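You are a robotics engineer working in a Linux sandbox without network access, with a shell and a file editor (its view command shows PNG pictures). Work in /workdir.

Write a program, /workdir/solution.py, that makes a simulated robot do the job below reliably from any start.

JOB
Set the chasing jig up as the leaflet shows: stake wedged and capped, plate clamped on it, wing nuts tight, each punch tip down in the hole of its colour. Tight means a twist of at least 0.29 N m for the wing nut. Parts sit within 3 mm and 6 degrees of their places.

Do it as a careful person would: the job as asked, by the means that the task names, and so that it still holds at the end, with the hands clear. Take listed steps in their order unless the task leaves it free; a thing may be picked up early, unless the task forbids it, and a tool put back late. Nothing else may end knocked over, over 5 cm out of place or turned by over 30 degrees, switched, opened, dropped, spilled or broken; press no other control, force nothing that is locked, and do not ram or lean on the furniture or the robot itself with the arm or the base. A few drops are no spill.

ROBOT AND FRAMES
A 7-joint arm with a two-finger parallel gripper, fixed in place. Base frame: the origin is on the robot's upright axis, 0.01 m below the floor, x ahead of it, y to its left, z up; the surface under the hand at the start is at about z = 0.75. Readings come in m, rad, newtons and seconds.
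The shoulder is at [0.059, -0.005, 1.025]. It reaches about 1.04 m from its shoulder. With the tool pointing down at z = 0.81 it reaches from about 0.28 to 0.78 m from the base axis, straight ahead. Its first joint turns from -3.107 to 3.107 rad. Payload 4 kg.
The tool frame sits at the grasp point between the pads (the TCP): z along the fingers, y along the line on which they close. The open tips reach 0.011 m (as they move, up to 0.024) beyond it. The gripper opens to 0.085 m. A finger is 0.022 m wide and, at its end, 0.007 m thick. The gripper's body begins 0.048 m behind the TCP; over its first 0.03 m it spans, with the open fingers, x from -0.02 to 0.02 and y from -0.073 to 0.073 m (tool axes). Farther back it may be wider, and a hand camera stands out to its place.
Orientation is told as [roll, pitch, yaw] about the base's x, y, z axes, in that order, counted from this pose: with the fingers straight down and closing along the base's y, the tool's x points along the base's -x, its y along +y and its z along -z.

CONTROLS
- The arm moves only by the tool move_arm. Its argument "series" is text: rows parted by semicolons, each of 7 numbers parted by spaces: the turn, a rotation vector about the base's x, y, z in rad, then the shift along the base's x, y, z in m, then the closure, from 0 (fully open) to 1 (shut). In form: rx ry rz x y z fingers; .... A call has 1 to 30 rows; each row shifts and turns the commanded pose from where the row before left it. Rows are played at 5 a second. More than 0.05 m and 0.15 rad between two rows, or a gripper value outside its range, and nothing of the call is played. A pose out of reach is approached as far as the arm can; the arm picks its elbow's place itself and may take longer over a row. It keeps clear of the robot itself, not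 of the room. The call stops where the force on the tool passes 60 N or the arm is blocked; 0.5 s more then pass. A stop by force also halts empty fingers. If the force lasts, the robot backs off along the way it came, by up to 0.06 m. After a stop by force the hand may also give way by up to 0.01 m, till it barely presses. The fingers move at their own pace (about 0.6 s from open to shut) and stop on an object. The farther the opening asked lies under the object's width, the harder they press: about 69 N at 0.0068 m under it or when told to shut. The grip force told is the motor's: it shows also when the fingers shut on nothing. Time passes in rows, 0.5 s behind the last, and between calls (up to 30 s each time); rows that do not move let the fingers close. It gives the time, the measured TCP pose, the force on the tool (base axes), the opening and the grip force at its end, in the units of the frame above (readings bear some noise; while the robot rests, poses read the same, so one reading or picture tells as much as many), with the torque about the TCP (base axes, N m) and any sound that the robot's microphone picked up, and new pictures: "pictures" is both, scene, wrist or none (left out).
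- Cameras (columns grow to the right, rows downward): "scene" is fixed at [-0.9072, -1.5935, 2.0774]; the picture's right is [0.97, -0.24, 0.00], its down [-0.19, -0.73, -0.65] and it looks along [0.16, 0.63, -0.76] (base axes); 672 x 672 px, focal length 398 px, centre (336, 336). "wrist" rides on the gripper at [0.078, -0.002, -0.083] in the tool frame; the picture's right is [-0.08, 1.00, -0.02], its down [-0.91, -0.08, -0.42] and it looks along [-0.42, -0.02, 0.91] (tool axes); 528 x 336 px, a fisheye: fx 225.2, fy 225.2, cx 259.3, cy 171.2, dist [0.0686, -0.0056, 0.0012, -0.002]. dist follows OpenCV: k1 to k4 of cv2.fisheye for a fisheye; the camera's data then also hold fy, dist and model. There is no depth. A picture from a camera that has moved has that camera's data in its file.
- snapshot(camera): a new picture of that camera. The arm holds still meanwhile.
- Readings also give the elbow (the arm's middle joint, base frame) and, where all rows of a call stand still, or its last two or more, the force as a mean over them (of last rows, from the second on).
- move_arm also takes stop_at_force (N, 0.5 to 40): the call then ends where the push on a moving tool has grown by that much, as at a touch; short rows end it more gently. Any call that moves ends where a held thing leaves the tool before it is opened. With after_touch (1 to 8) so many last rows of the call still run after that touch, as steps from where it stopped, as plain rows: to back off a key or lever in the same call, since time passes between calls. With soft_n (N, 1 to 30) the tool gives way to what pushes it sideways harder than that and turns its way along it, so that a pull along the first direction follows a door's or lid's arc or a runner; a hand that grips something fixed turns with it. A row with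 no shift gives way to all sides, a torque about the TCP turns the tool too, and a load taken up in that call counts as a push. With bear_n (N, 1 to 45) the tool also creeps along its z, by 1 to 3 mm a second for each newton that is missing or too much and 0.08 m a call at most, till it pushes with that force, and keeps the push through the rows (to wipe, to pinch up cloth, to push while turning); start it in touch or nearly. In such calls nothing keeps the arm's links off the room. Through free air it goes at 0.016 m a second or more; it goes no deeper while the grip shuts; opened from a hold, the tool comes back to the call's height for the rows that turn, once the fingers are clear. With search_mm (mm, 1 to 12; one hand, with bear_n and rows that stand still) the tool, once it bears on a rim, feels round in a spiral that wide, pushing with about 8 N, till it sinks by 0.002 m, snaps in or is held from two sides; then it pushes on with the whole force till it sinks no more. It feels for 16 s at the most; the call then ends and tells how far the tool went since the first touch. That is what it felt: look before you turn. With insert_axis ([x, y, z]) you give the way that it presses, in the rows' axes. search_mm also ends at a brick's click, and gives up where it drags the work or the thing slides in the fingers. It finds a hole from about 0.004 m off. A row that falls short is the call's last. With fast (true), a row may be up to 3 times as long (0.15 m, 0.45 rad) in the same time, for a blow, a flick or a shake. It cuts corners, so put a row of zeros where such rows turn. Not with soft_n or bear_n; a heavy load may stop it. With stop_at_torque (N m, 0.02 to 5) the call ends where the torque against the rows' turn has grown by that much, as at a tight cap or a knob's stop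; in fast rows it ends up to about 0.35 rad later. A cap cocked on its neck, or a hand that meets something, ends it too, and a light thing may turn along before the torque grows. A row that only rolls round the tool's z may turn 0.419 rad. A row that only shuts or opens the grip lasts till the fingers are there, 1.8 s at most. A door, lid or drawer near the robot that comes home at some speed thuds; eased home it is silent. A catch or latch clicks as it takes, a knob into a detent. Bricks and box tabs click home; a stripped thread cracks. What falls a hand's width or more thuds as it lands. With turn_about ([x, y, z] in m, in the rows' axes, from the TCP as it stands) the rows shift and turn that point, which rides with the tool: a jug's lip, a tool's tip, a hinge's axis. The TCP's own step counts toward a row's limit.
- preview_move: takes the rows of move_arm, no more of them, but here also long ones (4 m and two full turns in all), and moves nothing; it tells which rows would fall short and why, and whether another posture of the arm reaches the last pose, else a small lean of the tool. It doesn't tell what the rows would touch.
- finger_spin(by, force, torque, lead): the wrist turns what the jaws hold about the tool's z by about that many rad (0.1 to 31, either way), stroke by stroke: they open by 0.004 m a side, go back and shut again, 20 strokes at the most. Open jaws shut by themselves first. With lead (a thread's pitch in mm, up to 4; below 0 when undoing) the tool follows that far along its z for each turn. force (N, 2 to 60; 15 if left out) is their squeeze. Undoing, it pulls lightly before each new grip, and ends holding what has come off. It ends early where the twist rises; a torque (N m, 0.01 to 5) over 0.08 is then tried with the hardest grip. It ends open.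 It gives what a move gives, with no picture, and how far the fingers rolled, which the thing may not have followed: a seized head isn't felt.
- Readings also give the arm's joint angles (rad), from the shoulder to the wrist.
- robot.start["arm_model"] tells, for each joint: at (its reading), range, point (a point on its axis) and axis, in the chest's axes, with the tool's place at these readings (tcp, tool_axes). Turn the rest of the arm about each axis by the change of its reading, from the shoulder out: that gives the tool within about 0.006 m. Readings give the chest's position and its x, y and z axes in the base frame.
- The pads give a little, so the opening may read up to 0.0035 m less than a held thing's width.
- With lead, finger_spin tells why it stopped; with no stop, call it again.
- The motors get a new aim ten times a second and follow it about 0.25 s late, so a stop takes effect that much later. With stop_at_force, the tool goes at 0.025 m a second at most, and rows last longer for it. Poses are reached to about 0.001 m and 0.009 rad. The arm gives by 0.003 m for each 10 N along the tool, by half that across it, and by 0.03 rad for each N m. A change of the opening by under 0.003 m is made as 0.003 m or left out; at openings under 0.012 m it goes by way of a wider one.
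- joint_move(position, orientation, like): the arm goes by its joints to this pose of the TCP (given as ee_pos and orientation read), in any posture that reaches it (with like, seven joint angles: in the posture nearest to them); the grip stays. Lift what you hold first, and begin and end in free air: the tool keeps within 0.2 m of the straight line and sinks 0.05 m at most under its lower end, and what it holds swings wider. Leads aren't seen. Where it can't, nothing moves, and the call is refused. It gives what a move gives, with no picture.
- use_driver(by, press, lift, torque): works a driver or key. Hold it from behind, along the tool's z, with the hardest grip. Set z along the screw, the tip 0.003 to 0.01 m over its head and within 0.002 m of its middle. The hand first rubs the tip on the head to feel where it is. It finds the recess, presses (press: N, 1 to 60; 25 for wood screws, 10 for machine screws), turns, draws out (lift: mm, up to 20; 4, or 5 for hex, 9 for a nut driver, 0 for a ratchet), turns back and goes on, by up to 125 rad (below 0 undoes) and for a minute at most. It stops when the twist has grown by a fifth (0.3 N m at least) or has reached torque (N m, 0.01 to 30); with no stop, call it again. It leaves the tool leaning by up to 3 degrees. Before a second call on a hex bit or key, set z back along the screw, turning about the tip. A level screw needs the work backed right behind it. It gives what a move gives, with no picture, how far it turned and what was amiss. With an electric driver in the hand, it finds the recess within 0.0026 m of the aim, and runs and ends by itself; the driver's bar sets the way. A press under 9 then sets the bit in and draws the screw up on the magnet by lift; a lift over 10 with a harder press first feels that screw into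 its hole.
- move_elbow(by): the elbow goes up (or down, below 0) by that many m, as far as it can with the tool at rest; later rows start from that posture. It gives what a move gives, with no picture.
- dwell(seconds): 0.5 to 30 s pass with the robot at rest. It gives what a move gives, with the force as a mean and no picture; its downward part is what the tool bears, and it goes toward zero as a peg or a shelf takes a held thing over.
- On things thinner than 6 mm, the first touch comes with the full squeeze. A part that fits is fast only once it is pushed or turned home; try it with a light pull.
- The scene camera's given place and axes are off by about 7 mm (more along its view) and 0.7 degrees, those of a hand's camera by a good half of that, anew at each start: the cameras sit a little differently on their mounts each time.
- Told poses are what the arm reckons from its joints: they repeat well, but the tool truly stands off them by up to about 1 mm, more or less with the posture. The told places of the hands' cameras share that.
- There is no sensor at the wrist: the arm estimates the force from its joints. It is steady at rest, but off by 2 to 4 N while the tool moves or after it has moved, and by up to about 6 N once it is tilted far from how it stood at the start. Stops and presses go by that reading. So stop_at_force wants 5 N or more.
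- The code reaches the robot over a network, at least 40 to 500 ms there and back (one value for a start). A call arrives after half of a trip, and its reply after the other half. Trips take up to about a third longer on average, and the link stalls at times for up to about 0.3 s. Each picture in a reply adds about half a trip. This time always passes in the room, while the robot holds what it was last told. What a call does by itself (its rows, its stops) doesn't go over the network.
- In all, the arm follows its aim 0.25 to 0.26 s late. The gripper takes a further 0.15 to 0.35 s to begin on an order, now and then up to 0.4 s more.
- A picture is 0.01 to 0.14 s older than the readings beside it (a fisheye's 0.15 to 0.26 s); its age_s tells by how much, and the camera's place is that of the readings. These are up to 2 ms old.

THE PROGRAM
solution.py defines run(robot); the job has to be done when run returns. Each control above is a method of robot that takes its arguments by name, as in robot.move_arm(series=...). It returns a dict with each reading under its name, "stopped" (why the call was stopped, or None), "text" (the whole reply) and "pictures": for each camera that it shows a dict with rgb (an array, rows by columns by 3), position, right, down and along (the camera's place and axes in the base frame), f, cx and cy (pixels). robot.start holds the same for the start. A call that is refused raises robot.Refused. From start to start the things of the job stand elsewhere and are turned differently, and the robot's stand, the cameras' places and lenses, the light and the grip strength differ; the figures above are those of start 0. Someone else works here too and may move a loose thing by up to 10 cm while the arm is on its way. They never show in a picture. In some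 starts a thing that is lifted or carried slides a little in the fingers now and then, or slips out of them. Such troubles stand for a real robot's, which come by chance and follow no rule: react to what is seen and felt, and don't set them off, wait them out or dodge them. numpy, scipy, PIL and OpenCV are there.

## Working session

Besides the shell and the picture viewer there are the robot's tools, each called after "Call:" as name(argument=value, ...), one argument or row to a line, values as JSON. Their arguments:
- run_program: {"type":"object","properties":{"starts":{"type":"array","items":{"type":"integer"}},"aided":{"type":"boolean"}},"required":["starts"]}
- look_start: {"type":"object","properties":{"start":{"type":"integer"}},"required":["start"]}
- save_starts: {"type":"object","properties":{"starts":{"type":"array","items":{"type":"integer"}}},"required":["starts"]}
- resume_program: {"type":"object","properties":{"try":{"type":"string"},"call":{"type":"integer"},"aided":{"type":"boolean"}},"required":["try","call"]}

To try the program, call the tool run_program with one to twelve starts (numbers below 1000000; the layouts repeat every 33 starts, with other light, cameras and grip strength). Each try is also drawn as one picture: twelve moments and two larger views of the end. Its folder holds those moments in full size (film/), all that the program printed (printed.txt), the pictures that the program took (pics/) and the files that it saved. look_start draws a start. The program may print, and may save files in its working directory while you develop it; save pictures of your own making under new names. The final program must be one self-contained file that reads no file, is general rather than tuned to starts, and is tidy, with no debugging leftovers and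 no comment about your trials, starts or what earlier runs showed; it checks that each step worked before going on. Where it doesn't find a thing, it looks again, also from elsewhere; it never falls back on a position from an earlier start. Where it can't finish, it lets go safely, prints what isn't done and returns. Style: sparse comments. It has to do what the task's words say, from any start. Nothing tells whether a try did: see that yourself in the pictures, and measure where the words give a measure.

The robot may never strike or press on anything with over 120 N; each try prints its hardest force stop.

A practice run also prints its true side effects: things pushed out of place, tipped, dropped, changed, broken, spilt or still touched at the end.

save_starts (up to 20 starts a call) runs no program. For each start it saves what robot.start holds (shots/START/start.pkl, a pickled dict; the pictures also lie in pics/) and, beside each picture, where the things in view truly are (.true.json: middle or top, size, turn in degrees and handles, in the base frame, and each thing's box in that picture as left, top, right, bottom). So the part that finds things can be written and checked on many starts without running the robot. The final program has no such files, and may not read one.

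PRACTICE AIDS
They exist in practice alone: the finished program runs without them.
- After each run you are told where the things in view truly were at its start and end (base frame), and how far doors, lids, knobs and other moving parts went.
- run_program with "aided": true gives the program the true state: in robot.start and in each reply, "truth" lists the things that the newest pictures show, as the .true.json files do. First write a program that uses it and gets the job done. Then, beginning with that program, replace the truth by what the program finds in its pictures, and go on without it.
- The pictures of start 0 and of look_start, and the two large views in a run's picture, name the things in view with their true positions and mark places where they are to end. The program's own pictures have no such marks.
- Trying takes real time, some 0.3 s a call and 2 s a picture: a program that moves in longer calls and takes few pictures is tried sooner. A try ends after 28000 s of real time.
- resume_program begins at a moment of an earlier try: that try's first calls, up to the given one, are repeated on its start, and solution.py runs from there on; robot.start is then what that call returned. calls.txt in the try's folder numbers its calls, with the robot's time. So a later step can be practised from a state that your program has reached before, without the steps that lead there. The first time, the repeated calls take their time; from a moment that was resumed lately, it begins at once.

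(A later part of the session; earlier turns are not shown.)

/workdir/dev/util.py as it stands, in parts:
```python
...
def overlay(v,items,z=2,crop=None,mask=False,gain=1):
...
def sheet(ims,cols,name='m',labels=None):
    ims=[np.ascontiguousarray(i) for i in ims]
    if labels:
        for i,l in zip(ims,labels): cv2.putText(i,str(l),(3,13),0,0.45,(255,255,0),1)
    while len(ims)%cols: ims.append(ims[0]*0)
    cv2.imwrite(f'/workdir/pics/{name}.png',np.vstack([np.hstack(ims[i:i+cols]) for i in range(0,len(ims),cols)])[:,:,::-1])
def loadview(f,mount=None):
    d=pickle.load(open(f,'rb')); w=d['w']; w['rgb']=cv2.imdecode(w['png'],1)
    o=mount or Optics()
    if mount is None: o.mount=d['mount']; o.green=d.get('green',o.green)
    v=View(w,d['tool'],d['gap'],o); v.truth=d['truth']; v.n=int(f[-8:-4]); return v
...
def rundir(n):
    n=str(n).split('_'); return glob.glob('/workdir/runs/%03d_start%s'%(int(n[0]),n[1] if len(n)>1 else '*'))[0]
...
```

```bash
cd /workdir && cat dev/hooks.py dev/e8.py dev/exp.sh dev/res.sh dev/sum.sh dev/tr.sh dev/d.sh dev/ov.py dev/show.py dev/st.py dev/util.py dev/rep.py; ls runs | tail -12; df -h /workdir | tail -1
```

```text
# ---- dev hooks
import pickle, time
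np.set_printoptions(precision=4,suppress=True,linewidth=200)
_log=open('log.txt','w'); _calls=[0]; _truth=[None]
def log(*a): print('[%d]'%_calls[0],*a,file=_log,flush=True)
class Spy:
    def __init__(s,r): s._r=r; s.start=r.start; s.Refused=r.Refused; s._f=open('trace.txt','w'); _truth[0]=r.start.get('truth')
    def __getattr__(s,n):
        f=getattr(s._r,n)
        def g(**k):
            _calls[0]+=1
            try: d=f(**k)
            except s.Refused as e:
                print(_calls[0],n,'REFUSED',e,file=s._f,flush=True); raise
            if d.get('truth'): _truth[0]=d['truth']
            o={a:b for a,b in k.items() if a!='series'}
            if 'series' in k:
                r=np.array([[float(x) for x in row.split()] for row in k['series'].split(';')]); o['n']=len(r); o['d']=(r[:,3:6].sum(0)*1000).round(1).tolist(); o['g']=round(float(85*(1-r[-1,6])),1)
            skip=('text','truth','pictures','chest position','chest axes','elbow','wrist','scene','time')
            print(_calls[0],n,o,'->',' '.join(f'{a[:12]}={b}' for a,b in d.items() if a not in skip and b is not None),file=s._f,flush=True)
            return d
        return g
_look=Arm.look
def _saved_look(self):
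    v=_look(self); v.n=_calls[0]
    w=dict(self.reply['pictures']['wrist']); w['png']=cv2.imencode('.png',w.pop('rgb'))[1]
    pickle.dump(dict(w=w,tool=v.tool,gap=v.gap,mount=v.optics.mount.copy(),green=v.optics.green,truth=self.reply.get('truth')),open('v%04d.pkl'%_calls[0],'wb'))
    return v
Arm.look=_saved_look
def truth(name): return [t for t in _truth[0] or [] if name in t['name']]
def tr(name,near=None):
    L=truth(name)
    if near is not None and L: L=[min(L,key=lambda t:norm(np.array(t['centre'])-near))]
    return [(t['centre'],t['yaw'],t['tilt'],t['foot_top_z']) for t in L]
TN={'keeper':'keeper','stake':'steel','wedge':'wedge','cap':'cap','plate':'plate','dog':'dog','wing nut':'nut','punch stand':'stand','punch':'banded'}
def terr(t):
    L=[x for x in _truth[0] or [] if TN[t.kind.name] in x['name']]
    if not L: return ''
    x=min(L,key=lambda x:norm(x['centre']-t.middle)); y=yaw_of(t.T) if abs(t.T[2,2])>.7 else bearing(t.T[:3,2])
    return '| err %s yaw %.1f tilt %s %s'%(((t.middle-x['centre'])*1000).round(1),wrap(y-x['yaw']*DEG,np.pi/2)/DEG,x['tilt'],x['name'][:3] if t.kind is PUNCH else '')
def draw(view,things):
    pickle.dump((JIG.mm/MM,[(t.kind.name,t.T) for t in things]),open('d%04d.pkl'%view.n,'wb'))
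import zlib,base64,traceback
def save_state(job,i):
    b=job.bench; th=lambda L:[(t.kind.name,{k:v for k,v in vars(t).items() if k!='kind'}) for t in L]
    d=dict(i=i,s=JIG.mm/MM,optics=vars(job.arm.optics),closure=job.arm.closure,job={k:v for k,v in vars(job).items() if k not in('arm','bench','views','held')},
        bench={k:v for k,v in vars(b).items() if k not in('grid','placed','loose')},placed=th(b.placed),loose=th(b.loose),
        views=[({k:x for k,x in vars(v).items() if k in('told','tool','gap','focal','centre','lens','n')},cv2.imencode('.jpg',v.rgb.astype(np.uint8))[1]) for v in job.views])
    open('state_%02d_%d.bin'%(i,_calls[0]),'wb').write(base64.b64encode(zlib.compress(pickle.dumps(d))))
def load_state(job,text):
    d=pickle.loads(zlib.decompress(base64.b64decode(text))); K={k.name:k for k in KINDS}
    for k in KINDS: k.resize(d['s'])
    def th(L):
        out=[Thing(K[n],v['T']) for n,v in L]
        for t,(n,v) in zip(out,L): vars(t).update(v)
        return out
    vars(job.arm.optics).update(d['optics']); job.arm.closure=d['closure']; vars(job).update(d['job'])
    job.bench=Bench(d['bench']['jig']); vars(job.bench).update(d['bench']); job.bench.placed=th(d['placed']); job.bench.loose=th(d['loose']); job.views=[]
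    for a,j in d['views']:
        v=View.__new__(View); vars(v).update(a); v.rgb=cv2.imdecode(j,1).astype(np.float32); v.optics=job.arm.optics; job.views.append(v)
    return d['i']
STATE=None

def keep_case(job,view):
    h=job.held
    pickle.dump(dict(s=JIG.mm/MM,kind=h.thing.kind.name,hold=h.hold,ref=getattr(h,'ref',None),n=view.n,others=[(t.kind.name,t.T) for t in job.bench.others(h.thing)]),open('c%04d.pkl'%view.n,'wb'))
def run(robot):
    job=Job(Spy(robot)); first=0
    try:
        if STATE: first=load_state(job,STATE)
        else: job.find_jig(); job.survey(); log('jig',job.bench.jig[:3,3],yaw_of(job.bench.jig)/DEG,JIG.mm/MM,len(job.views),len(job.bench.loose))
        for i,(name,step) in list(enumerate(job.steps()))[first:]:
            save_state(job,i); log('=====',name,'t',job.arm.reply['time'],'cpu',round(time.process_time())); job.attempt(step)
    except Exception: log(traceback.format_exc())
#!/bin/bash
# builds solution.py = library + dev hooks + experiment file(s)
cd /workdir; cat src/[a-y]_*.py dev/hooks.py "$@" > solution.py; python3 -m py_compile solution.py
#!/bin/bash
# res.sh RUNDIR STEP [extra files] : builds solution.py that resumes from the saved state
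cd /workdir; f=$(ls runs/$1/state_$2_*.bin | head -1); echo "STATE='$(cat $f)'" > /tmp/state.py; shift; shift
dev/exp.sh /tmp/state.py "$@"; echo $f
#!/bin/bash
# sum.sh RUNNUMBER : troubles and last step of each start
for d in /workdir/runs/$(printf %03d $1)_start*; do echo "## $(basename $d): $(grep "] =====" $d/log.txt | tail -1 | cut -c1-70)"; grep -E "TROUBLE|DROPPED|SLID|searched|Error|again${2:+|$2}" $d/log.txt | cut -c1-150 | head -${3:-14}; done
#!/bin/bash
# tr.sh START sed-range
sed -n "$2" $(/workdir/dev/d.sh $1)/trace.txt | sed -E 's/orientation=[^]]*\] //; s/mean force=[^]]*\] //; s/the force on the tool changed.*got//; s/([0-9]\.[0-9]{4})[0-9]+/\1/g; s/finger_gap/gap/; s/ft_force/F/; s/joint angles/q/; s/grip_force/g/' | cut -c1-${3:-300}
#!/bin/bash
ls -d /workdir/runs/*_start$1 | sort -V | tail -1
# usage: ov.py START|RUN_START cols zoom half [view numbers...]
exec(open('/workdir/dev/util.py').read())
import os
a=sys.argv; r=rundir(a[1]) if '_' in a[1] else sorted(glob.glob('/workdir/runs/*_start'+a[1]))[-1]
ns=[int(n) for n in a[5:]] or [int(f[-8:-4]) for f in sorted(glob.glob(r+'/d*.pkl'))]
K={k.name:k for k in KINDS}; ims=[]; h=int(a[4])
for n in ns:
    v=loadview(f'{r}/v{n:04d}.pkl'); it=[]; c=apply(v.tool,[0,0,.03])
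    if os.path.exists(f'{r}/d{n:04d}.pkl'):
        s,L=pickle.load(open(f'{r}/d{n:04d}.pkl','rb'))
        for k,T in L: K[k].resize(s); it.append((K[k].shape,T,1)); c=apply(T,K[k].middle)
    ims.append(overlay(v,it,float(a[3]),(c,h) if h else None,gain=1.3))
sheet(ims,int(a[2]),labels=ns)
# usage: show.py RUN cols zoom [view numbers...]
exec(open('/workdir/dev/util.py').read())
r=rundir(sys.argv[1]); fs=[f'{r}/v{int(n):04d}.pkl' for n in sys.argv[4:]] or sorted(glob.glob(r+'/v*.pkl'))
V=[loadview(f) for f in fs]; sheet([overlay(v,[],float(sys.argv[3])) for v in V],int(sys.argv[2]),labels=[v.n for v in V])
exec(open('/workdir/dev/util.py').read())
import os,types
os.chdir('/tmp'); exec(open('/workdir/dev/hooks.py').read()); os.chdir('/workdir')
def log(*a): print(*a)
def job_at(start,i):
    r=rundir(start) if '_' in str(start) else sorted(glob.glob(f'/workdir/runs/*_start{start}'))[-1]
    j=Job.__new__(Job); j.arm=types.SimpleNamespace(optics=Optics(),gap=.06,joints=np.zeros(7)); j.held=None
    load_state(j,open(glob.glob(r+'/state_%02d_*'%i)[0]).read()); j.arm.aim=pose([.45,0,1.05],hand(np.pi)); j.dir=r; return j
import sys,glob,pickle,functools,time,json
for f in sorted(glob.glob('/workdir/src/[a-y]_*.py')): exec(compile(open(f).read(),f,'exec'))
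np.set_printoptions(precision=4,suppress=True,linewidth=160)
def tool_of(d): return pose(d['ee_pos'],Rotation.from_euler('xyz',d['orientation']).as_matrix()@TOOL_DOWN)
def told(w):
    u,_,vt=np.linalg.svd(np.array([w['right'],w['down'],w['along']]).T); return pose(w['position'],u@vt)
def oldview(f,start,mount,gap=0.085):
    st=pickle.load(open(f'/workdir/shots/{start}/start.pkl','rb'))
    X=inv(told(st['pictures']['wrist']))@tool_of(st)
    w=pickle.load(open(f,'rb'))['pictures']['wrist']
    return View(w,told(w)@X,gap,mount)
def overlay(v,items,z=2,crop=None,mask=False,gain=1):
    im=np.clip(v.rgb*gain,0,255).astype(np.uint8)
    x0=y0=0
    if crop is not None:
        c,h=crop; c=v.project(c); x0=int(np.clip(c[0]-h,0,528-2*h)); y0=int(np.clip(c[1]-h,0,336-2*h)); im=im[y0:y0+2*h,x0:x0+2*h]
    im=cv2.resize(im,None,fx=z,fy=z,interpolation=cv2.INTER_CUBIC)
    for sh,T,s in items:
        i,_=sh.visible(apply(inv(T),v.eye)/s)
        for u in v.project(apply(T,sh.points[i]*s)):
            cv2.circle(im,tuple(np.round(((u-[x0,y0]+.5)*z-.5)*8).astype(int)),7,(0,255,255),-1,cv2.LINE_AA,3)
    if mask:
        cs,_=cv2.findContours((v.clear>0).astype(np.uint8),cv2.RETR_LIST,cv2.CHAIN_APPROX_NONE)
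        cv2.polylines(im,[((c-[x0,y0]+.5)*z).astype(np.int32) for c in cs],True,(255,0,255))
    return np.ascontiguousarray(im[::-1,::-1])
def sheet(ims,cols,name='m',labels=None):
    ims=[np.ascontiguousarray(i) for i in ims]
    if labels:
        for i,l in zip(ims,labels): cv2.putText(i,str(l),(3,13),0,0.45,(255,255,0),1)
    while len(ims)%cols: ims.append(ims[0]*0)
    cv2.imwrite(f'/workdir/pics/{name}.png',np.vstack([np.hstack(ims[i:i+cols]) for i in range(0,len(ims),cols)])[:,:,::-1])
def loadview(f,mount=None):
    d=pickle.load(open(f,'rb')); w=d['w']; w['rgb']=cv2.imdecode(w['png'],1)
    o=mount or Optics()
    if mount is None: o.mount=d['mount']; o.green=d.get('green',o.green)
    v=View(w,d['tool'],d['gap'],o); v.truth=d['truth']; v.n=int(f[-8:-4]); return v
def lastrun(k=1): return sorted(glob.glob('/workdir/runs/*'),key=lambda s:int(s.split('/')[-1].split('_')[0]))[-k]
def rundir(n):
    n=str(n).split('_'); return glob.glob('/workdir/runs/%03d_start%s'%(int(n[0]),n[1] if len(n)>1 else '*'))[0]
def ortho(v,T,half,px=400,grid=5,gain=1):
    g=(np.arange(px)-px/2+.5)/px*2*half
    X,Y=np.meshgrid(g,-g); P=apply(T,np.stack([X,Y,0*X],-1)*MM)
    im=np.clip(cv2.remap(v.rgb,v.project(P).astype(np.float32),None,cv2.INTER_CUBIC)*gain,0,255).astype(np.uint8)
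    if grid:
      for x in np.arange(-(half//grid)*grid,half,grid):
        for y in np.arange(-(half//grid)*grid,half,grid):
            cv2.circle(im,(int(px/2+x*px/2/half),int(px/2-y*px/2/half)),2 if x==0 or y==0 else 1,(255,0,255) if x==0 or y==0 else (0,255,255),-1)
    return im
def alltruth(V,start=None):
    T={}
    L=[t for v in V for t in v.truth or []]
    if start is not None and start<33:
        for c in ('scene','wrist'): L+=json.load(open(f'/workdir/shots/{start}/pics/000_{c}.true.json'))['things']
    for t in L: T[(t['name'],round(t['centre'][0],2),round(t['centre'][1],2))]=t
    return list(T.values())
def survey_run(r):
    mount=Optics(); V=[loadview(f,mount) for f in sorted(glob.glob(rundir(r)+'/v*.pkl'))]; JIG.resize(1)
    F=max([Fit(JIG.shape,[V[0]],sized_pose,g,[.02,.02,.003,.1,.1],[8,6,4,3]) for g in jig_guesses(V[0],.745)],key=lambda f:f.quality)
    F=Fit(JIG.shape,V,sized_pose,np.r_[F.x,np.zeros(6)],[.01,.01,.02,.05,.05]+[.004]*3+[.007]*3,[10,8,6,4,3,2,2],calibrate=True)
    mount.mount=F.x[5:]
    for v in V: del v.clear
    mount.green=np.median([v.table_colour() for v in V],0)
    for k in KINDS: k.resize(F.x[4])
    return V,flat(F.x[:3],F.x[3]),F.x[4]
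TN={'keeper':'keeper','stake':'steel','wedge':'wedge','cap':'cap','plate':'plate','dog':'dog','nut':'nut','wing nut':'nut','stand':'stand','punch stand':'stand','punch':'banded'}
def nearest(TT,kind,p):
    L=[t for t in TT if TN[kind.name] in t['name']]
    if not L: return None,np.ones(3)*9
    t=min(L,key=lambda t:norm(t['centre']-p)); return t,(p-t['centre'])
SURVEYS=['13_0','13_13']+['14_%d'%s for s in (2,6,7,8,11,16,18,19,21,24,26,27)]
def rep(f,*pairs):
    f='/workdir/'+(f if '/' in f else 'src/'+f); s=open(f).read()
    for a,b in zip(pairs[::2],pairs[1::2]):
        assert s.count(a)==1,(f,s.count(a),a)
        s=s.replace(a,b)
    open(f,'w').write(s)
def cut(f,a,b,new):
    """replace from the start of a up to the start of b (None: the end)"""
    f='/workdir/'+(f if '/' in f else 'src/'+f); s=open(f).read()
    assert s.count(a)==1,(f,s.count(a),a)
    i=s.index(a); j=s.index(b,i+1) if b else len(s)
    open(f,'w').write(s[:i]+new+s[j:])
021_start5
022_start4
023_start4
024_start4
025_start4
026_start4
027_start4
028_start4
029_start1
029_start3
029_start5
029_start7
/dev/vda        252G  2.5G   79G   3% /
```

```bash
cd /workdir && grep -n "stopped=" runs/029_start1/trace.txt | grep -v "force on the tool changed\|stop_at_force\|stop_at_torque" | sed -E 's/([0-9]\.[0-9]{3})[0-9]+/\1/g' | cut -c1-520; echo; for s in 3 7; do echo "### $s"; tail -32 runs/029_start$s/log.txt | cut -c1-170; done
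```

```text
280:280 move_arm {'n': 1, 'd': [0.0, 0.0, 0.0], 'g': 25.0} -> stopped=stopped in row 1: the force on the tool passed its limit at 60 N (the readings are from after the stop); the commanded pose is now the measured one ee_pos=[0.577, 0.141, 0.772] orientation=[-0.005, -0.525, 1.838] ft_force=[0.0, 1.1, 1.8] mean force=[-0.63, 0.72, 1.9] torque=[-0.11, -0.02, 0.18] finger_gap=0.026 grip_force=0.2 joint angles=[-0.023, 0.949, -0.007, 1.44, -0.604, 0.998, -0.89] joints allow=[2.443, -5.061] stops so far=1, the hardest 
810:810 move_arm {'n': 1, 'd': [0.0, 0.0, 0.0], 'g': 25.4} -> stopped=stopped in row 1: the force on the tool passed its limit at 60 N (the readings are from after the stop); the commanded pose is now the measured one ee_pos=[0.638, -0.036, 0.771] orientation=[-0.003, -0.34, -1.571] ft_force=[-1.6, 1.3, 0.7] mean force=[-0.94, 1.38, 3.17] torque=[-0.17, -0.18, 0.09] finger_gap=0.025 grip_force=0.2 joint angles=[0.099, 0.96, -0.026, 1.316, 0.443, 0.96, 1.182] joints allow=[5.236, -2.269] stops so far=2, the hardest 

### 3
[890] inspect punch 0.73 | err [-31.1  30.3   0.4] yaw 5.6 tilt 0 blu
[890] plan punch 0.0
[893] hover punch 0.2 [ 2.3 -0.5 -0. ] | err [-28.8  29.8   0.4] yaw 5.5 tilt 0 blu
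[893] TROUBLE the punch is not where it was
[921] inspect punch 0.71 | err [-31.1  30.5   0.3] yaw 5.8 tilt 0 blu
[921] plan punch 0.0
[924] hover punch 0.16 [-2.5  3.4 -0. ] | err [ 31.5 -30.1   0.3] yaw 23.6 tilt 0 gre
[924] TROUBLE the punch is not where it was
[953] inspect punch 0.69 | err [ 30.9 -32.4   0.3] yaw 23.5 tilt 0 gre
[953] plan punch 0.0
[956] hover punch 0.22 [-1.3  2.3 -0. ] | err [ 29.6 -30.1   0.3] yaw 23.5 tilt 0 gre
[956] TROUBLE the punch is not where it was
[956] Traceback (most recent call last):
  File "solution.py", line 1750, in run
    save_state(job,i); log('=====',name,'t',job.arm.reply['time'],'cpu',round(time.process_time())); job.attempt(step)
                                                                                                     ~~~~~~~~~~~^^^^^^
  File "solution.py", line 1676, in attempt
    raise trouble
  File "solution.py", line 1672, in attempt
    return step()
  File "solution.py", line 1653, in punch
    self.fit_thing(punch, spun(self.seat(*HOLES[hole], PUNCH_SEAT), ALL_ROUND), RACK_TOP - PUNCH_SEAT)
    ~~~~~~~~~~~~~~^^^^^^^^^^^^^^^^^^^^^^^^^^^^^^^^^^^^^^^^^^^^^^^^^^^^^^^^^^^^^^^^^^^^^^^^^^^^^^^^^^^^
  File "solution.py", line 1509, in fit_thing
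    goal = self.fetch(thing, goals)
  File "solution.py", line 1485, in fetch
    self.take(thing, grasp)
    ~~~~~~~~~^^^^^^^^^^^^^^
  File "solution.py", line 1329, in take
    raise Gone(thing)
<run_path>.Gone: the punch is not where it was

### 7
[848] inspect punch 0.47 | err [-0.6 -0.1 -0.1] yaw 14.5 tilt 0 red
[848] TROUBLE the punch is not where it was
[881] inspect punch 0.48 | err [-0.   0.6 -0.1] yaw 14.3 tilt 0 red
[881] TROUBLE the punch is not where it was
[914] inspect punch 0.39 | err [ 0.5  0.4 -0.1] yaw 12.6 tilt 0 red
[914] TROUBLE the punch is not where it was
[947] inspect punch 0.47 | err [-0.1  0.8 -0.1] yaw 13.3 tilt 0 red
[947] TROUBLE the punch is not where it was
[980] inspect punch 0.53 | err [-0.   0.3 -0.1] yaw 15.0 tilt 0 red
[980] TROUBLE the punch is not where it was
[1013] inspect punch 0.54 | err [-0.6  0.1 -0.1] yaw 15.0 tilt 0 red
[1013] TROUBLE the punch is not where it was
[1013] Traceback (most recent call last):
  File "solution.py", line 1750, in run
    save_state(job,i); log('=====',name,'t',job.arm.reply['time'],'cpu',round(time.process_time())); job.attempt(step)
                                                                                                     ~~~~~~~~~~~^^^^^^
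  File "solution.py", line 1676, in attempt
    raise trouble
  File "solution.py", line 1672, in attempt
    return step()
  File "solution.py", line 1653, in punch
    self.fit_thing(punch, spun(self.seat(*HOLES[hole], PUNCH_SEAT), ALL_ROUND), RACK_TOP - PUNCH_SEAT)
    ~~~~~~~~~~~~~~^^^^^^^^^^^^^^^^^^^^^^^^^^^^^^^^^^^^^^^^^^^^^^^^^^^^^^^^^^^^^^^^^^^^^^^^^^^^^^^^^^^^
  File "solution.py", line 1509, in fit_thing
    goal = self.fetch(thing, goals)
  File "solution.py", line 1483, in fetch
    self.inspect(thing)
    ~~~~~~~~~~~~^^^^^^^
  File "solution.py", line 1212, in inspect
    raise Gone(thing)
<run_path>.Gone: the punch is not where it was
```

```bash
cd /workdir && grep -h -B1 "REFUSED" runs/029_start*/trace.txt | sed -E 's/([0-9]\.[0-9]{2})[0-9]+/\1/g; s/ft_force.*joint angles/q/' | cut -c1-330 | head -30
```

```text
267 move_arm {'n': 1, 'd': [0.0, 0.0, 22.9], 'g': 49.4} -> ee_pos=[0.56, 0.15, 0.86] orientation=[-0.00, -0.52, -1.31] q=[0.56, 0.79, -0.01, 1.41, 0.54, 1.17, 0.98] joints allow=[5.23, -2.26]
268 joint_move REFUSED it found no way there; nothing moved
--
123 move_arm {'pictures': 'wrist', 'n': 1, 'd': [0.0, 0.0, 0.0], 'g': 71.1} -> ee_pos=[0.13, 0.44, 0.88] orientation=[0.00, 0.17, -0.52] q=[1.23, 0.50, -0.07, 1.78, -0.18, 0.82, 1.44] joints allow=[4.88, -2.79]
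124 joint_move REFUSED it found no way there; nothing moved
--
126 move_arm {'pictures': 'wrist', 'n': 1, 'd': [0.0, 0.0, 0.0], 'g': 71.1} -> ee_pos=[0.14, 0.46, 0.88] orientation=[0.00, 0.17, -0.26] q=[1.26, 0.55, -0.01, 1.68, -0.21, 0.92, 1.73] joints allow=[4.88, -2.44]
127 joint_move REFUSED it found no way there; nothing moved
--
382 move_arm {'n': 1, 'd': [0.0, 0.0, 40.0], 'g': 27.7} -> ee_pos=[0.52, 0.03, 0.80] orientation=[0.0, 1.04, -1.45] q=[-0.52, 1.08, -0.15, 1.48, -0.74, 1.32, 2.57] joints allow=[5.93, -1.92]
383 joint_move REFUSED it found no way there; nothing moved
--
406 move_arm {'n': 1, 'd': [0.0, 0.0, 40.0], 'g': 27.1} -> ee_pos=[0.52, 0.03, 0.80] orientation=[-0.00, 1.05, -1.42] q=[-0.51, 1.09, -0.15, 1.45, -0.72, 1.35, 2.56] joints allow=[5.93, -1.92]
407 joint_move REFUSED it found no way there; nothing moved
--
543 move_arm {'n': 1, 'd': [0.0, 0.0, 40.0], 'g': 29.2} -> ee_pos=[0.63, -0.00, 0.81] orientation=[0.00, -0.52, -0.49] q=[-0.01, 0.72, -0.25, 1.85, 1.32, 0.48, 1.31] joints allow=[6.28, -1.74]
544 joint_move REFUSED it found no way there; nothing moved
--
619 move_arm {'n': 1, 'd': [0.0, 0.0, 40.0], 'g': 27.5} -> ee_pos=[0.61, 0.02, 0.80] orientation=[0.00, 1.05, -1.89] q=[-0.56, 1.05, -0.17, 1.57, -1.07, 1.07, 2.52] joints allow=[5.58, -2.09]
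620 joint_move REFUSED it found no way there; nothing moved
--
153 move_arm {'n': 8, 'd': [0.0, 0.0, 320.0], 'g': 0.0} -> ee_pos=[0.11, 0.50, 1.10] orientation=[-0.82, -0.00, 1.04] q=[1.92, 0.87, 0.43, 0.68, 0.42, 2.04, 2.74] joints allow=[0.0, -0.34]
154 joint_move REFUSED it found no way there; nothing moved
--
411 move_arm {'n': 1, 'd': [0.0, 0.0, 40.0], 'g': 28.3} -> ee_pos=[0.52, -0.07, 0.81] orientation=[0.01, 1.05, -1.70] q=[-0.77, 1.08, -0.17, 1.46, -0.75, 1.31, 2.54] joints allow=[5.93, -1.92]
412 joint_move REFUSED it found no way there; nothing moved
--
568 move_arm {'n': 1, 'd': [0.0, 0.0, 20.0], 'g': 27.6} -> ee_pos=[0.52, -0.06, 0.79] orientation=[0.0, 0.87, -1.75] q=[-0.64, 0.99, -0.03, 1.57, -0.82, 1.18, 2.57] joints allow=[5.93, -1.92]
569 joint_move REFUSED it found no way there; nothing moved
```

```bash
cd /workdir && dev/tr.sh 1 '275,283p' 420; grep -o "stops so far.*" runs/029_start1/trace.txt | sort | uniq -c | cut -c1-200; awk -F'[][]' '$2>=262 && $2<=300' runs/029_start1/log.txt | cut -c1-170; echo ...; awk -F'[][]' '$2>=800 && $2<=815' runs/029_start1/log.txt | cut -c1-170; echo; grep -A22 "===== punch 2" runs/029_start3/log.txt | cut -c1-170
```

```text
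275 move_arm {'n': 1, 'd': [-0.3, 0.2, -40.0], 'g': 49.4} -> ee_pos=[0.5762, 0.1402, 0.8096] F=[0.8, 0.2, -0.7] torque=[0.13, 0.22, 0.13] gap=0.0496 g=0.0 q=[-0.019, 0.887, 0.003, 1.431, -0.586, 1.066, -0.93] joints allow=[2.443, -5.236]
276 move_arm {'n': 1, 'd': [0.0, 0.0, 0.0], 'g': 53.0} -> ee_pos=[0.5763, 0.14, 0.8097] F=[-0.2, 1.4, -1.0] torque=[0.04, 0.1, 0.13] gap=0.0536 g=0.1 q=[-0.019, 0.887, 0.003, 1.431, -0.586, 1.066, -0.932] joints allow=[2.443, -5.236]
277 move_arm {'pictures': 'wrist', 'n': 1, 'd': [0.0, 0.0, 0.0], 'g': 53.0} -> ee_pos=[0.5763, 0.14, 0.8097] F=[-0.1, 1.4, -1.0] torque=[0.05, 0.11, 0.13] gap=0.0536 g=0.1 q=[-0.019, 0.887, 0.003, 1.431, -0.586, 1.066, -0.932] joints allow=[2.443, -5.236]
278 move_arm {'stop_at_force': 9, 'n': 2, 'd': [-0.5, 1.2, -40.0], 'g': 53.0} -> ee_pos=[0.5754, 0.141, 0.7699] F=[-0.6, 0.8, 1.5] torque=[-0.06, -0.13, 0.1] gap=0.0536 g=0.3 q=[-0.024, 0.953, -0.009, 1.445, -0.604, 0.997, -0.887] joints allow=[2.443, -5.061]
279 move_arm {'n': 1, 'd': [1.0, 0.0, 0.0], 'g': 53.0} -> ee_pos=[0.5767, 0.1411, 0.77] F=[-0.5, 1.2, 0.9] torque=[-0.15, -0.09, 0.08] gap=0.0536 g=0.1 q=[-0.023, 0.955, -0.007, 1.438, -0.604, 0.998, -0.89] joints allow=[2.443, -5.061]
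280 move_arm {'n': 1, 'd': [0.0, 0.0, 0.0], 'g': 25.0} -> stopped=stopped in row 1: the force on the tool passed its limit at 60 N (the readings are from after the stop); the commanded pose is now the measured one ee_pos=[0.5772, 0.1416, 0.7726] F=[0.0, 1.1, 1.8] torque=[-0.11, -0.02, 0.18] gap=0.026 g=0.2 q=[-0.023, 0.949, -0.007, 1.44, -0.604, 0.998, -0.89] joints allow=[2.443, -5.061] stops so far=1, the hardest a
281 move_arm {'n': 1, 'd': [0.0, 0.0, 0.0], 'g': 53.0} -> ee_pos=[0.5767, 0.1414, 0.7713] F=[1.4, 1.2, 1.2] torque=[-0.2, 0.18, 0.3] gap=0.0532 g=0.1 q=[-0.021, 0.951, -0.007, 1.44, -0.604, 0.998, -0.892] joints allow=[2.443, -5.061] stops so far=1, the hardest at 60 N
282 move_arm {'n': 2, 'd': [0.0, 0.0, 40.0], 'g': 53.0} -> ee_pos=[0.5765, 0.1409, 0.8112] F=[0.1, 0.5, -1.0] torque=[0.11, 0.06, 0.2] gap=0.0532 g=0.0 q=[-0.016, 0.881, 0.005, 1.433, -0.586, 1.065, -0.934] joints allow=[2.443, -5.061] stops so far=1, the hardest at 60 N
283 joint_move {'position': [0.5280, 0.1177, 0.8333], 'orientation': [0.0, 0.1745, -2.3561], 'like': [0.1834, 0.5838, -7.0160e-17, 1.8455, -0.1817, 0.5753, 0.7477]} -> ee_pos=[0.5279, 0.1177, 0.8331] F=[0.4, 1.6, -0.2] torque=[-0.22, 0.14, -0.02] gap=0.0532 g=0.0 q=[0.15, 0.586, -0.042, 1.843, -0.143, 0.574, 0.714] stops so far=1, the hardest at 60 N
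    524 stops so far=1, the hardest at 60 N
      3 stops so far=1, the hardest at 60 N stopped in r=the force on the tool changed by as much as was asked; the commanded pose now lies on the row's line, as far along as the tool got
      1 stops so far=1, the hardest at 60 N stopped in r=the force on the tool passed its limit at 60 N (the readings are from after the stop); the commanded pose is now the measured one
      2 stops so far=1, the hardest at 60 N stopped in r=the torque grew by the amount asked; the commanded pose is now the measured one
      2 stops so far=2, the hardest at 60 N
      1 stops so far=2, the hardest at 60 N stopped in r=the force on the tool passed its limit at 60 N (the readings are from after the stop); the commanded pose is now the measured one
[264] inspect wing nut 1.04 | err [-1.2 -0.7 -0.1] yaw 2.3 tilt 90 
[266]   slant | err [-1.  -0.6 -0.1] yaw 2.2 tilt 90  roll -10
[266] plan wing nut inf
[266]   detour righted 2.89
[268] TROUBLE the way was not free
[270] inspect wing nut 0.97 | err [-1.1 -0.7 -0.1] yaw 0.4 tilt 90 
[272]   slant | err [-0.8 -0.6 -0.1] yaw -0.3 tilt 90  roll -17
[272] plan wing nut inf
[272]   detour righted 4.19
[277] hover wing nut 1.03 [-0.9  2.  -0. ] | err [-1.7  1.4 -0.1] yaw 5.5 tilt 90 
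[280] gripped wing nut -11.0 0.2 lean 30
[282] TROUBLE the wing nut was not gripped
[284] inspect wing nut 0.18 | err [-9.6 -6.7 -0.1] yaw -42.0 tilt 121 
[284] TROUBLE the wing nut is not where it was
[287] again wing nut 0.85 | err [-1.4  0.5 -0.1] yaw -0.8 tilt 121 
[289] inspect wing nut 0.72 | err [-1.1  0.6 -0.1] yaw -1.9 tilt 121 
[291]   slant | err [-1.1  0.5 -0.1] yaw -1.7 tilt 121  roll 1
[291] plan wing nut inf
[291]   detour righted 4.33
[296] hover wing nut 0.9 [-0.4 -0.1 -0. ] | err [-1.5  0.5 -0.1] yaw -0.7 tilt 121 
[299] gripped wing nut 0.3 89.5 lean 50
[300] ref [-0.3 -0.1 -0.4] | err [-1.2 -1.1 -0.2] yaw -1.0 tilt 121 
...
[800] again wing nut 1.02 | err [-0.4 -1.1 -0.1] yaw 0.4 tilt 90 
[802] inspect wing nut 0.99 | err [-0.3 -0.9 -0.1] yaw 0.2 tilt 90 
[804]   slant | err [-0.6 -0.8 -0. ] yaw -0.4 tilt 90  roll 13
[804] plan wing nut inf
[804]   detour righted 4.16
[807] hover wing nut 1.0 [-0.2 -2.2 -0. ] | err [-0.8 -3.1 -0.1] yaw 0.3 tilt 90 
[810] gripped wing nut -12.2 0.2 lean 19
[812] TROUBLE the wing nut was not gripped
[812] Traceback (most recent call last):

[767] ===== punch 2 t 1611.2 cpu 78
[770] inspect punch 0.5 | err [-0.3 -1.8  0.4] yaw 17.4 tilt 0 yel
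[770] TROUBLE the punch is not where it was
[798] inspect punch 0.68 | err [ 0.7 -2.   0.3] yaw 20.1 tilt 0 yel
[798] plan punch 0.0
[801] hover punch 0.57 [-0.8  1.6 -0. ] | err [-0.1 -0.3  0.3] yaw 18.9 tilt 0 yel
[804] gripped punch 0.3 48.8 lean 0
[805] ref [-0.2 -0.1 -0. ] | err [-0.4 -0.8  0.6] yaw 16.2 tilt 0 yel
[810] reseat punch 0.67 0.69 [ 0.4 -0.   0.8] [ 0.3 -0.  -0. ] | err [-1.2 -0.2 -0.2] yaw 16.1 tilt 0 yel gap 0.0
[810] jig shift [ 0.2 -0.  -0. ] 0.9
[813] pressed -2.9 [-0.6 -0.3 -2.9] [ 0.3 -1.   0.8]
[816] confirm punch 0.37 [-0.6 -3.8 -0. ] | err [-0.8 -0.6  5.9] yaw 14.7 tilt 0 yel
[820] confirm punch 0.59 [ 6.6 -5.  -0. ] | err [-0.8 -0.6  5.9] yaw 14.7 tilt 0 yel
[822] confirm punch 0.58 [ 8.6 -0.9 -0. ] | err [-0.8 -0.6  5.9] yaw 14.7 tilt 0 yel
[824] TROUBLE the punch is not in its place
[826] inspect punch 0.67 | err [ 33.7 -30.3   0.3] yaw 5.7 tilt 0 blu
[826] plan punch 1.0
[831] hover punch 0.15 [ 1.1 -2.6 -0. ] | err [ 34.8 -32.9   0.3] yaw 5.7 tilt 0 blu
[831] TROUBLE the punch is not where it was
[859] inspect punch 0.72 | err [-30.8  30.8   0.3] yaw 5.6 tilt 0 blu
[859] plan punch 0.0
[862] hover punch 0.19 [ 0.8 -1.9  0. ] | err [-30.   28.9   0.3] yaw 5.8 tilt 0 blu
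[862] TROUBLE the punch is not where it was
```

```bash
cd /workdir && for f in runs/0{15,16,17,18,19,20,21,22,23,24,25,26,27,28,29}*/trace.txt; do grep -H "left the tool" $f | sed -E 's/([0-9]\.[0-9]{3})[0-9]+/\1/g; s/orientation=.*//' | cut -c1-330; done; dev/sum.sh 29 "" 0; for s in 3 7; do echo "# $s"; grep -E "TROUBLE|DROPPED|SLID|searched|=====" runs/029_start$s/log.txt | grep -v "punch is not" | cut -c1-110 | awk '{printf "%s ;; ", $0} END {print ""}' | sed 's/=====//g; s/cpu [0-9]*//g'; done
```

```text
runs/024_start4/trace.txt:26 move_arm {'n': 1, 'd': [0.0, 0.0, 0.0], 'g': 24.8} -> stopped=stopped in row 1: the held thing left the tool; the commanded pose is now the measured one ee_pos=[0.599, -0.171, 0.771] 
runs/024_start4/trace.txt:28 joint_move {'position': [0.646, -0.145, 0.831], 'orientation': [-5.551e-17, 0.349, 0.785], 'like': [-0.106, 1.068, -0.0, 0.845, 0.271, 1.456, -2.312]} -> stopped=the held thing left the tool; the commanded pose is now the measured one ee_pos=[0.597, -0.171, 0.808] 
runs/024_start4/trace.txt:96 move_arm {'stop_at_torque': 0.5, 'n': 8, 'd': [0.0, 0.0, -0.6], 'g': 36.7} -> stopped=stopped in row 8: the held thing left the tool; the commanded pose is now the measured one ee_pos=[0.556, 0.126, 0.909] 
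runs/024_start4/trace.txt:204 move_arm {'n': 1, 'd': [0.0, 0.0, 0.0], 'g': 36.7} -> stopped=stopped in row 1: the held thing left the tool; the commanded pose is now the measured one ee_pos=[0.551, 0.136, 0.919] 
runs/029_start3/trace.txt:559 move_arm {'n': 1, 'd': [0.0, 0.0, 0.0], 'g': 28.5} -> stopped=stopped in row 1: the held thing left the tool; the commanded pose is now the measured one ee_pos=[0.638, 0.002, 0.759] 
runs/029_start3/trace.txt:601 move_arm {'n': 2, 'd': [0.0, 0.0, 15.0], 'g': 28.6} -> stopped=stopped in row 2: the held thing left the tool; the commanded pose is now the measured one ee_pos=[0.636, 0.013, 0.771] 
## 029_start1: [550] ===== wing nut 3 on t 1166.7 cpu 51
## 029_start3: [767] ===== punch 2 t 1611.2 cpu 78
## 029_start5: [34] ===== stake t 75.4 cpu 21
## 029_start7: [813] ===== punch 1 t 1778.2 cpu 64
# 3
[32]  stake t 77.5  ;; [56]    SLID | err [-0.4  1.  -3.6] yaw -0.2 tilt 0  ;; [62]  wedge in t 157.7  ;; [85]  wedge home t 206.7  ;; [95]  cap t 229.4  ;; [119]  plate on t 273.5  ;; [124] TROUBLE the way was not free ;; [127] TROUBLE the way was not free ;; [144]  plate centred t 322.6  ;; [160]  dog 1 t 349.8  ;; [180]  dog 2 t 390.1  ;; [196]    SLID | err [ 0.2  0.5 -0.9] yaw -0.5 tilt 0  ;; [202]  dog 3 t 436.2  ;; [218]    SLID | err [-0.2  0.6 -0.7] yaw -0.3 tilt 0  ;; [224]  wing nut 1 on t 481.6  ;; [242]    SLID | err [-0.5  0.5 -7. ] yaw 2.2 tilt 15  ;; [248] TROUBLE the wing nut is not where it was ;; [272]  wing nut 1 tight t 593.1  ;; [340]  wing nut 2 on t 733.6  ;; [383] TROUBLE the way was not free ;; [407] TROUBLE the way was not free ;; [431]    SLID | err [ 0.5  0.5 -1.5] yaw -1.9 tilt 0  ;; [449]    SLID | err [-0.7  0.7 -4.3] yaw -0.1 tilt 5  ;; [456]  wing nut 2 tight t 968.9  ;; [525]  wing nut 3 on t 1110.1  ;;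 [544] TROUBLE the way was not free ;; [561] TROUBLE the wing nut was not gripped ;; [563] TROUBLE the wing nut is not where it was ;; [584]    SLID | err [ 0.2 -0.2 -1.3] yaw 0.0 tilt 90  ;; [601] TROUBLE the wing nut slipped ;; [602] DROPPED wing nut at [0.6374 0.0238 0.021 ] from [0.6393 0.0332] ;; [602] TROUBLE the wing nut is not where it was ;; [620] TROUBLE the way was not free ;; [663]    SLID | err [-0.6  0.9 -0.2] yaw -1.4 tilt 1  ;; [670]  wing nut 3 tight t 1423.6  ;; [739]  punch 1 t 1560.5  ;; [767]  punch 2 t 1611.2  ;;     save_state(job,i); log('',name,'t',job.arm.reply['time'],'cpu',round(time.process_time())); job.attem ;; 
# 7
[34]  stake t 80.8  ;; [65]  wedge in t 162.5  ;; [90]  wedge home t 217.4  ;; [100]  cap t 240.4  ;; [123]  plate on t 282.1  ;; [135] TROUBLE the way was not free ;; [154] TROUBLE the way was not free ;; [179]  plate centred t 407.4  ;; [197]  dog 1 t 443.4  ;; [212] TROUBLE the dog was not gripped ;; [217] TROUBLE the dog is not where it was ;; [233] TROUBLE the dog was not gripped ;; [238] TROUBLE the dog is not where it was ;; [264]  dog 2 t 596.0  ;; [285]  dog 3 t 647.1  ;; [292] TROUBLE the dog is not where it was ;; [326]    SLID | err [-0.2  1.6  2.3] yaw -0.5 tilt 0  ;; [332] searched 2.0 [0.1 2.4 2. ] [-1.8  1.1  0.8] ;; [339] searched 2.0 [-1.1  2.   2. ] [-1.9  0.1 10.6] ;; [346] searched 2.1 [-0.4  1.2  2.1] [-1.4  0.3  1. ] ;; [347] TROUBLE the dog did not go in ;; [374]  wing nut 1 on t 855.2  ;; [412] TROUBLE the way was not free ;; [459] searched -0.6 [-1.1  0.3 -0.6] [-0.4 -0.6  3.4] ;; [463]  wing nut 1 tight t 1064.2  ;; [538] TROUBLE the wing nut is not tight ;; [550]  wing nut 2 on t 1225.3  ;; [569] TROUBLE the way was not free ;; [619]  wing nut 2 tight t 1379.9  ;; [684]  wing nut 3 on t 1512.5  ;; [713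] TROUBLE the wing nut is not where it was ;; [736]  wing nut 3 tight t 1631.3  ;; [813]  punch 1 t 1778.2  ;;     save_state(job,i); log('',name,'t',job.arm.reply['time'],'cpu',round(time.process_time())); job.attem ;; grep: runs/018*/trace.txt: No such file or directory
```

```bash
cd /workdir && cat > /tmp/a.py <<'E'
exec(open('/workdir/dev/util.py').read())
ims=[];L=[]
for r,n in (('29_3',770),('29_3',801),('29_3',816),('29_3',820),('29_3',822),('29_7',848)):
    v=loadview(rundir(r)+'/v%04d.pkl'%n)
    t=[x for x in v.truth if ('yellow' if r=='29_3' else 'red') in x['name'] and 'banded' in x['name']][0]
    print(t)
    ims.append(overlay(v,[],2.2,(np.array(t['centre'])+[0,0,.025],75),gain=1.3)); L.append(n)
sheet(ims,3,labels=L)
E
python3 /tmp/a.py | cut -c1-250
```

```text
{'name': 'yellow banded punch', 'centre': [0.558, 0.248, 0.79], 'size': [0.012, 0.012, 0.101], 'yaw': 27.0, 'tilt': 0, 'foot_top_z': [0.74, 0.841]}
{'name': 'yellow banded punch', 'centre': [0.558, 0.248, 0.79], 'size': [0.012, 0.012, 0.101], 'yaw': 27.0, 'tilt': 0, 'foot_top_z': [0.74, 0.841]}
{'name': 'yellow banded punch', 'centre': [0.418, 0.254, 0.809], 'size': [0.012, 0.012, 0.101], 'yaw': -14.0, 'tilt': 0, 'foot_top_z': [0.758, 0.86]}
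{'name': 'yellow banded punch', 'centre': [0.418, 0.254, 0.809], 'size': [0.012, 0.012, 0.101], 'yaw': -14.0, 'tilt': 0, 'foot_top_z': [0.758, 0.86]}
{'name': 'yellow banded punch', 'centre': [0.418, 0.254, 0.809], 'size': [0.012, 0.012, 0.101], 'yaw': -14.0, 'tilt': 0, 'foot_top_z': [0.758, 0.86]}
{'name': 'red banded punch', 'centre': [0.663, 0.033, 0.792], 'size': [0.013, 0.013, 0.103], 'yaw': -158.0, 'tilt': 0, 'foot_top_z': [0.74, 0.843]}
```

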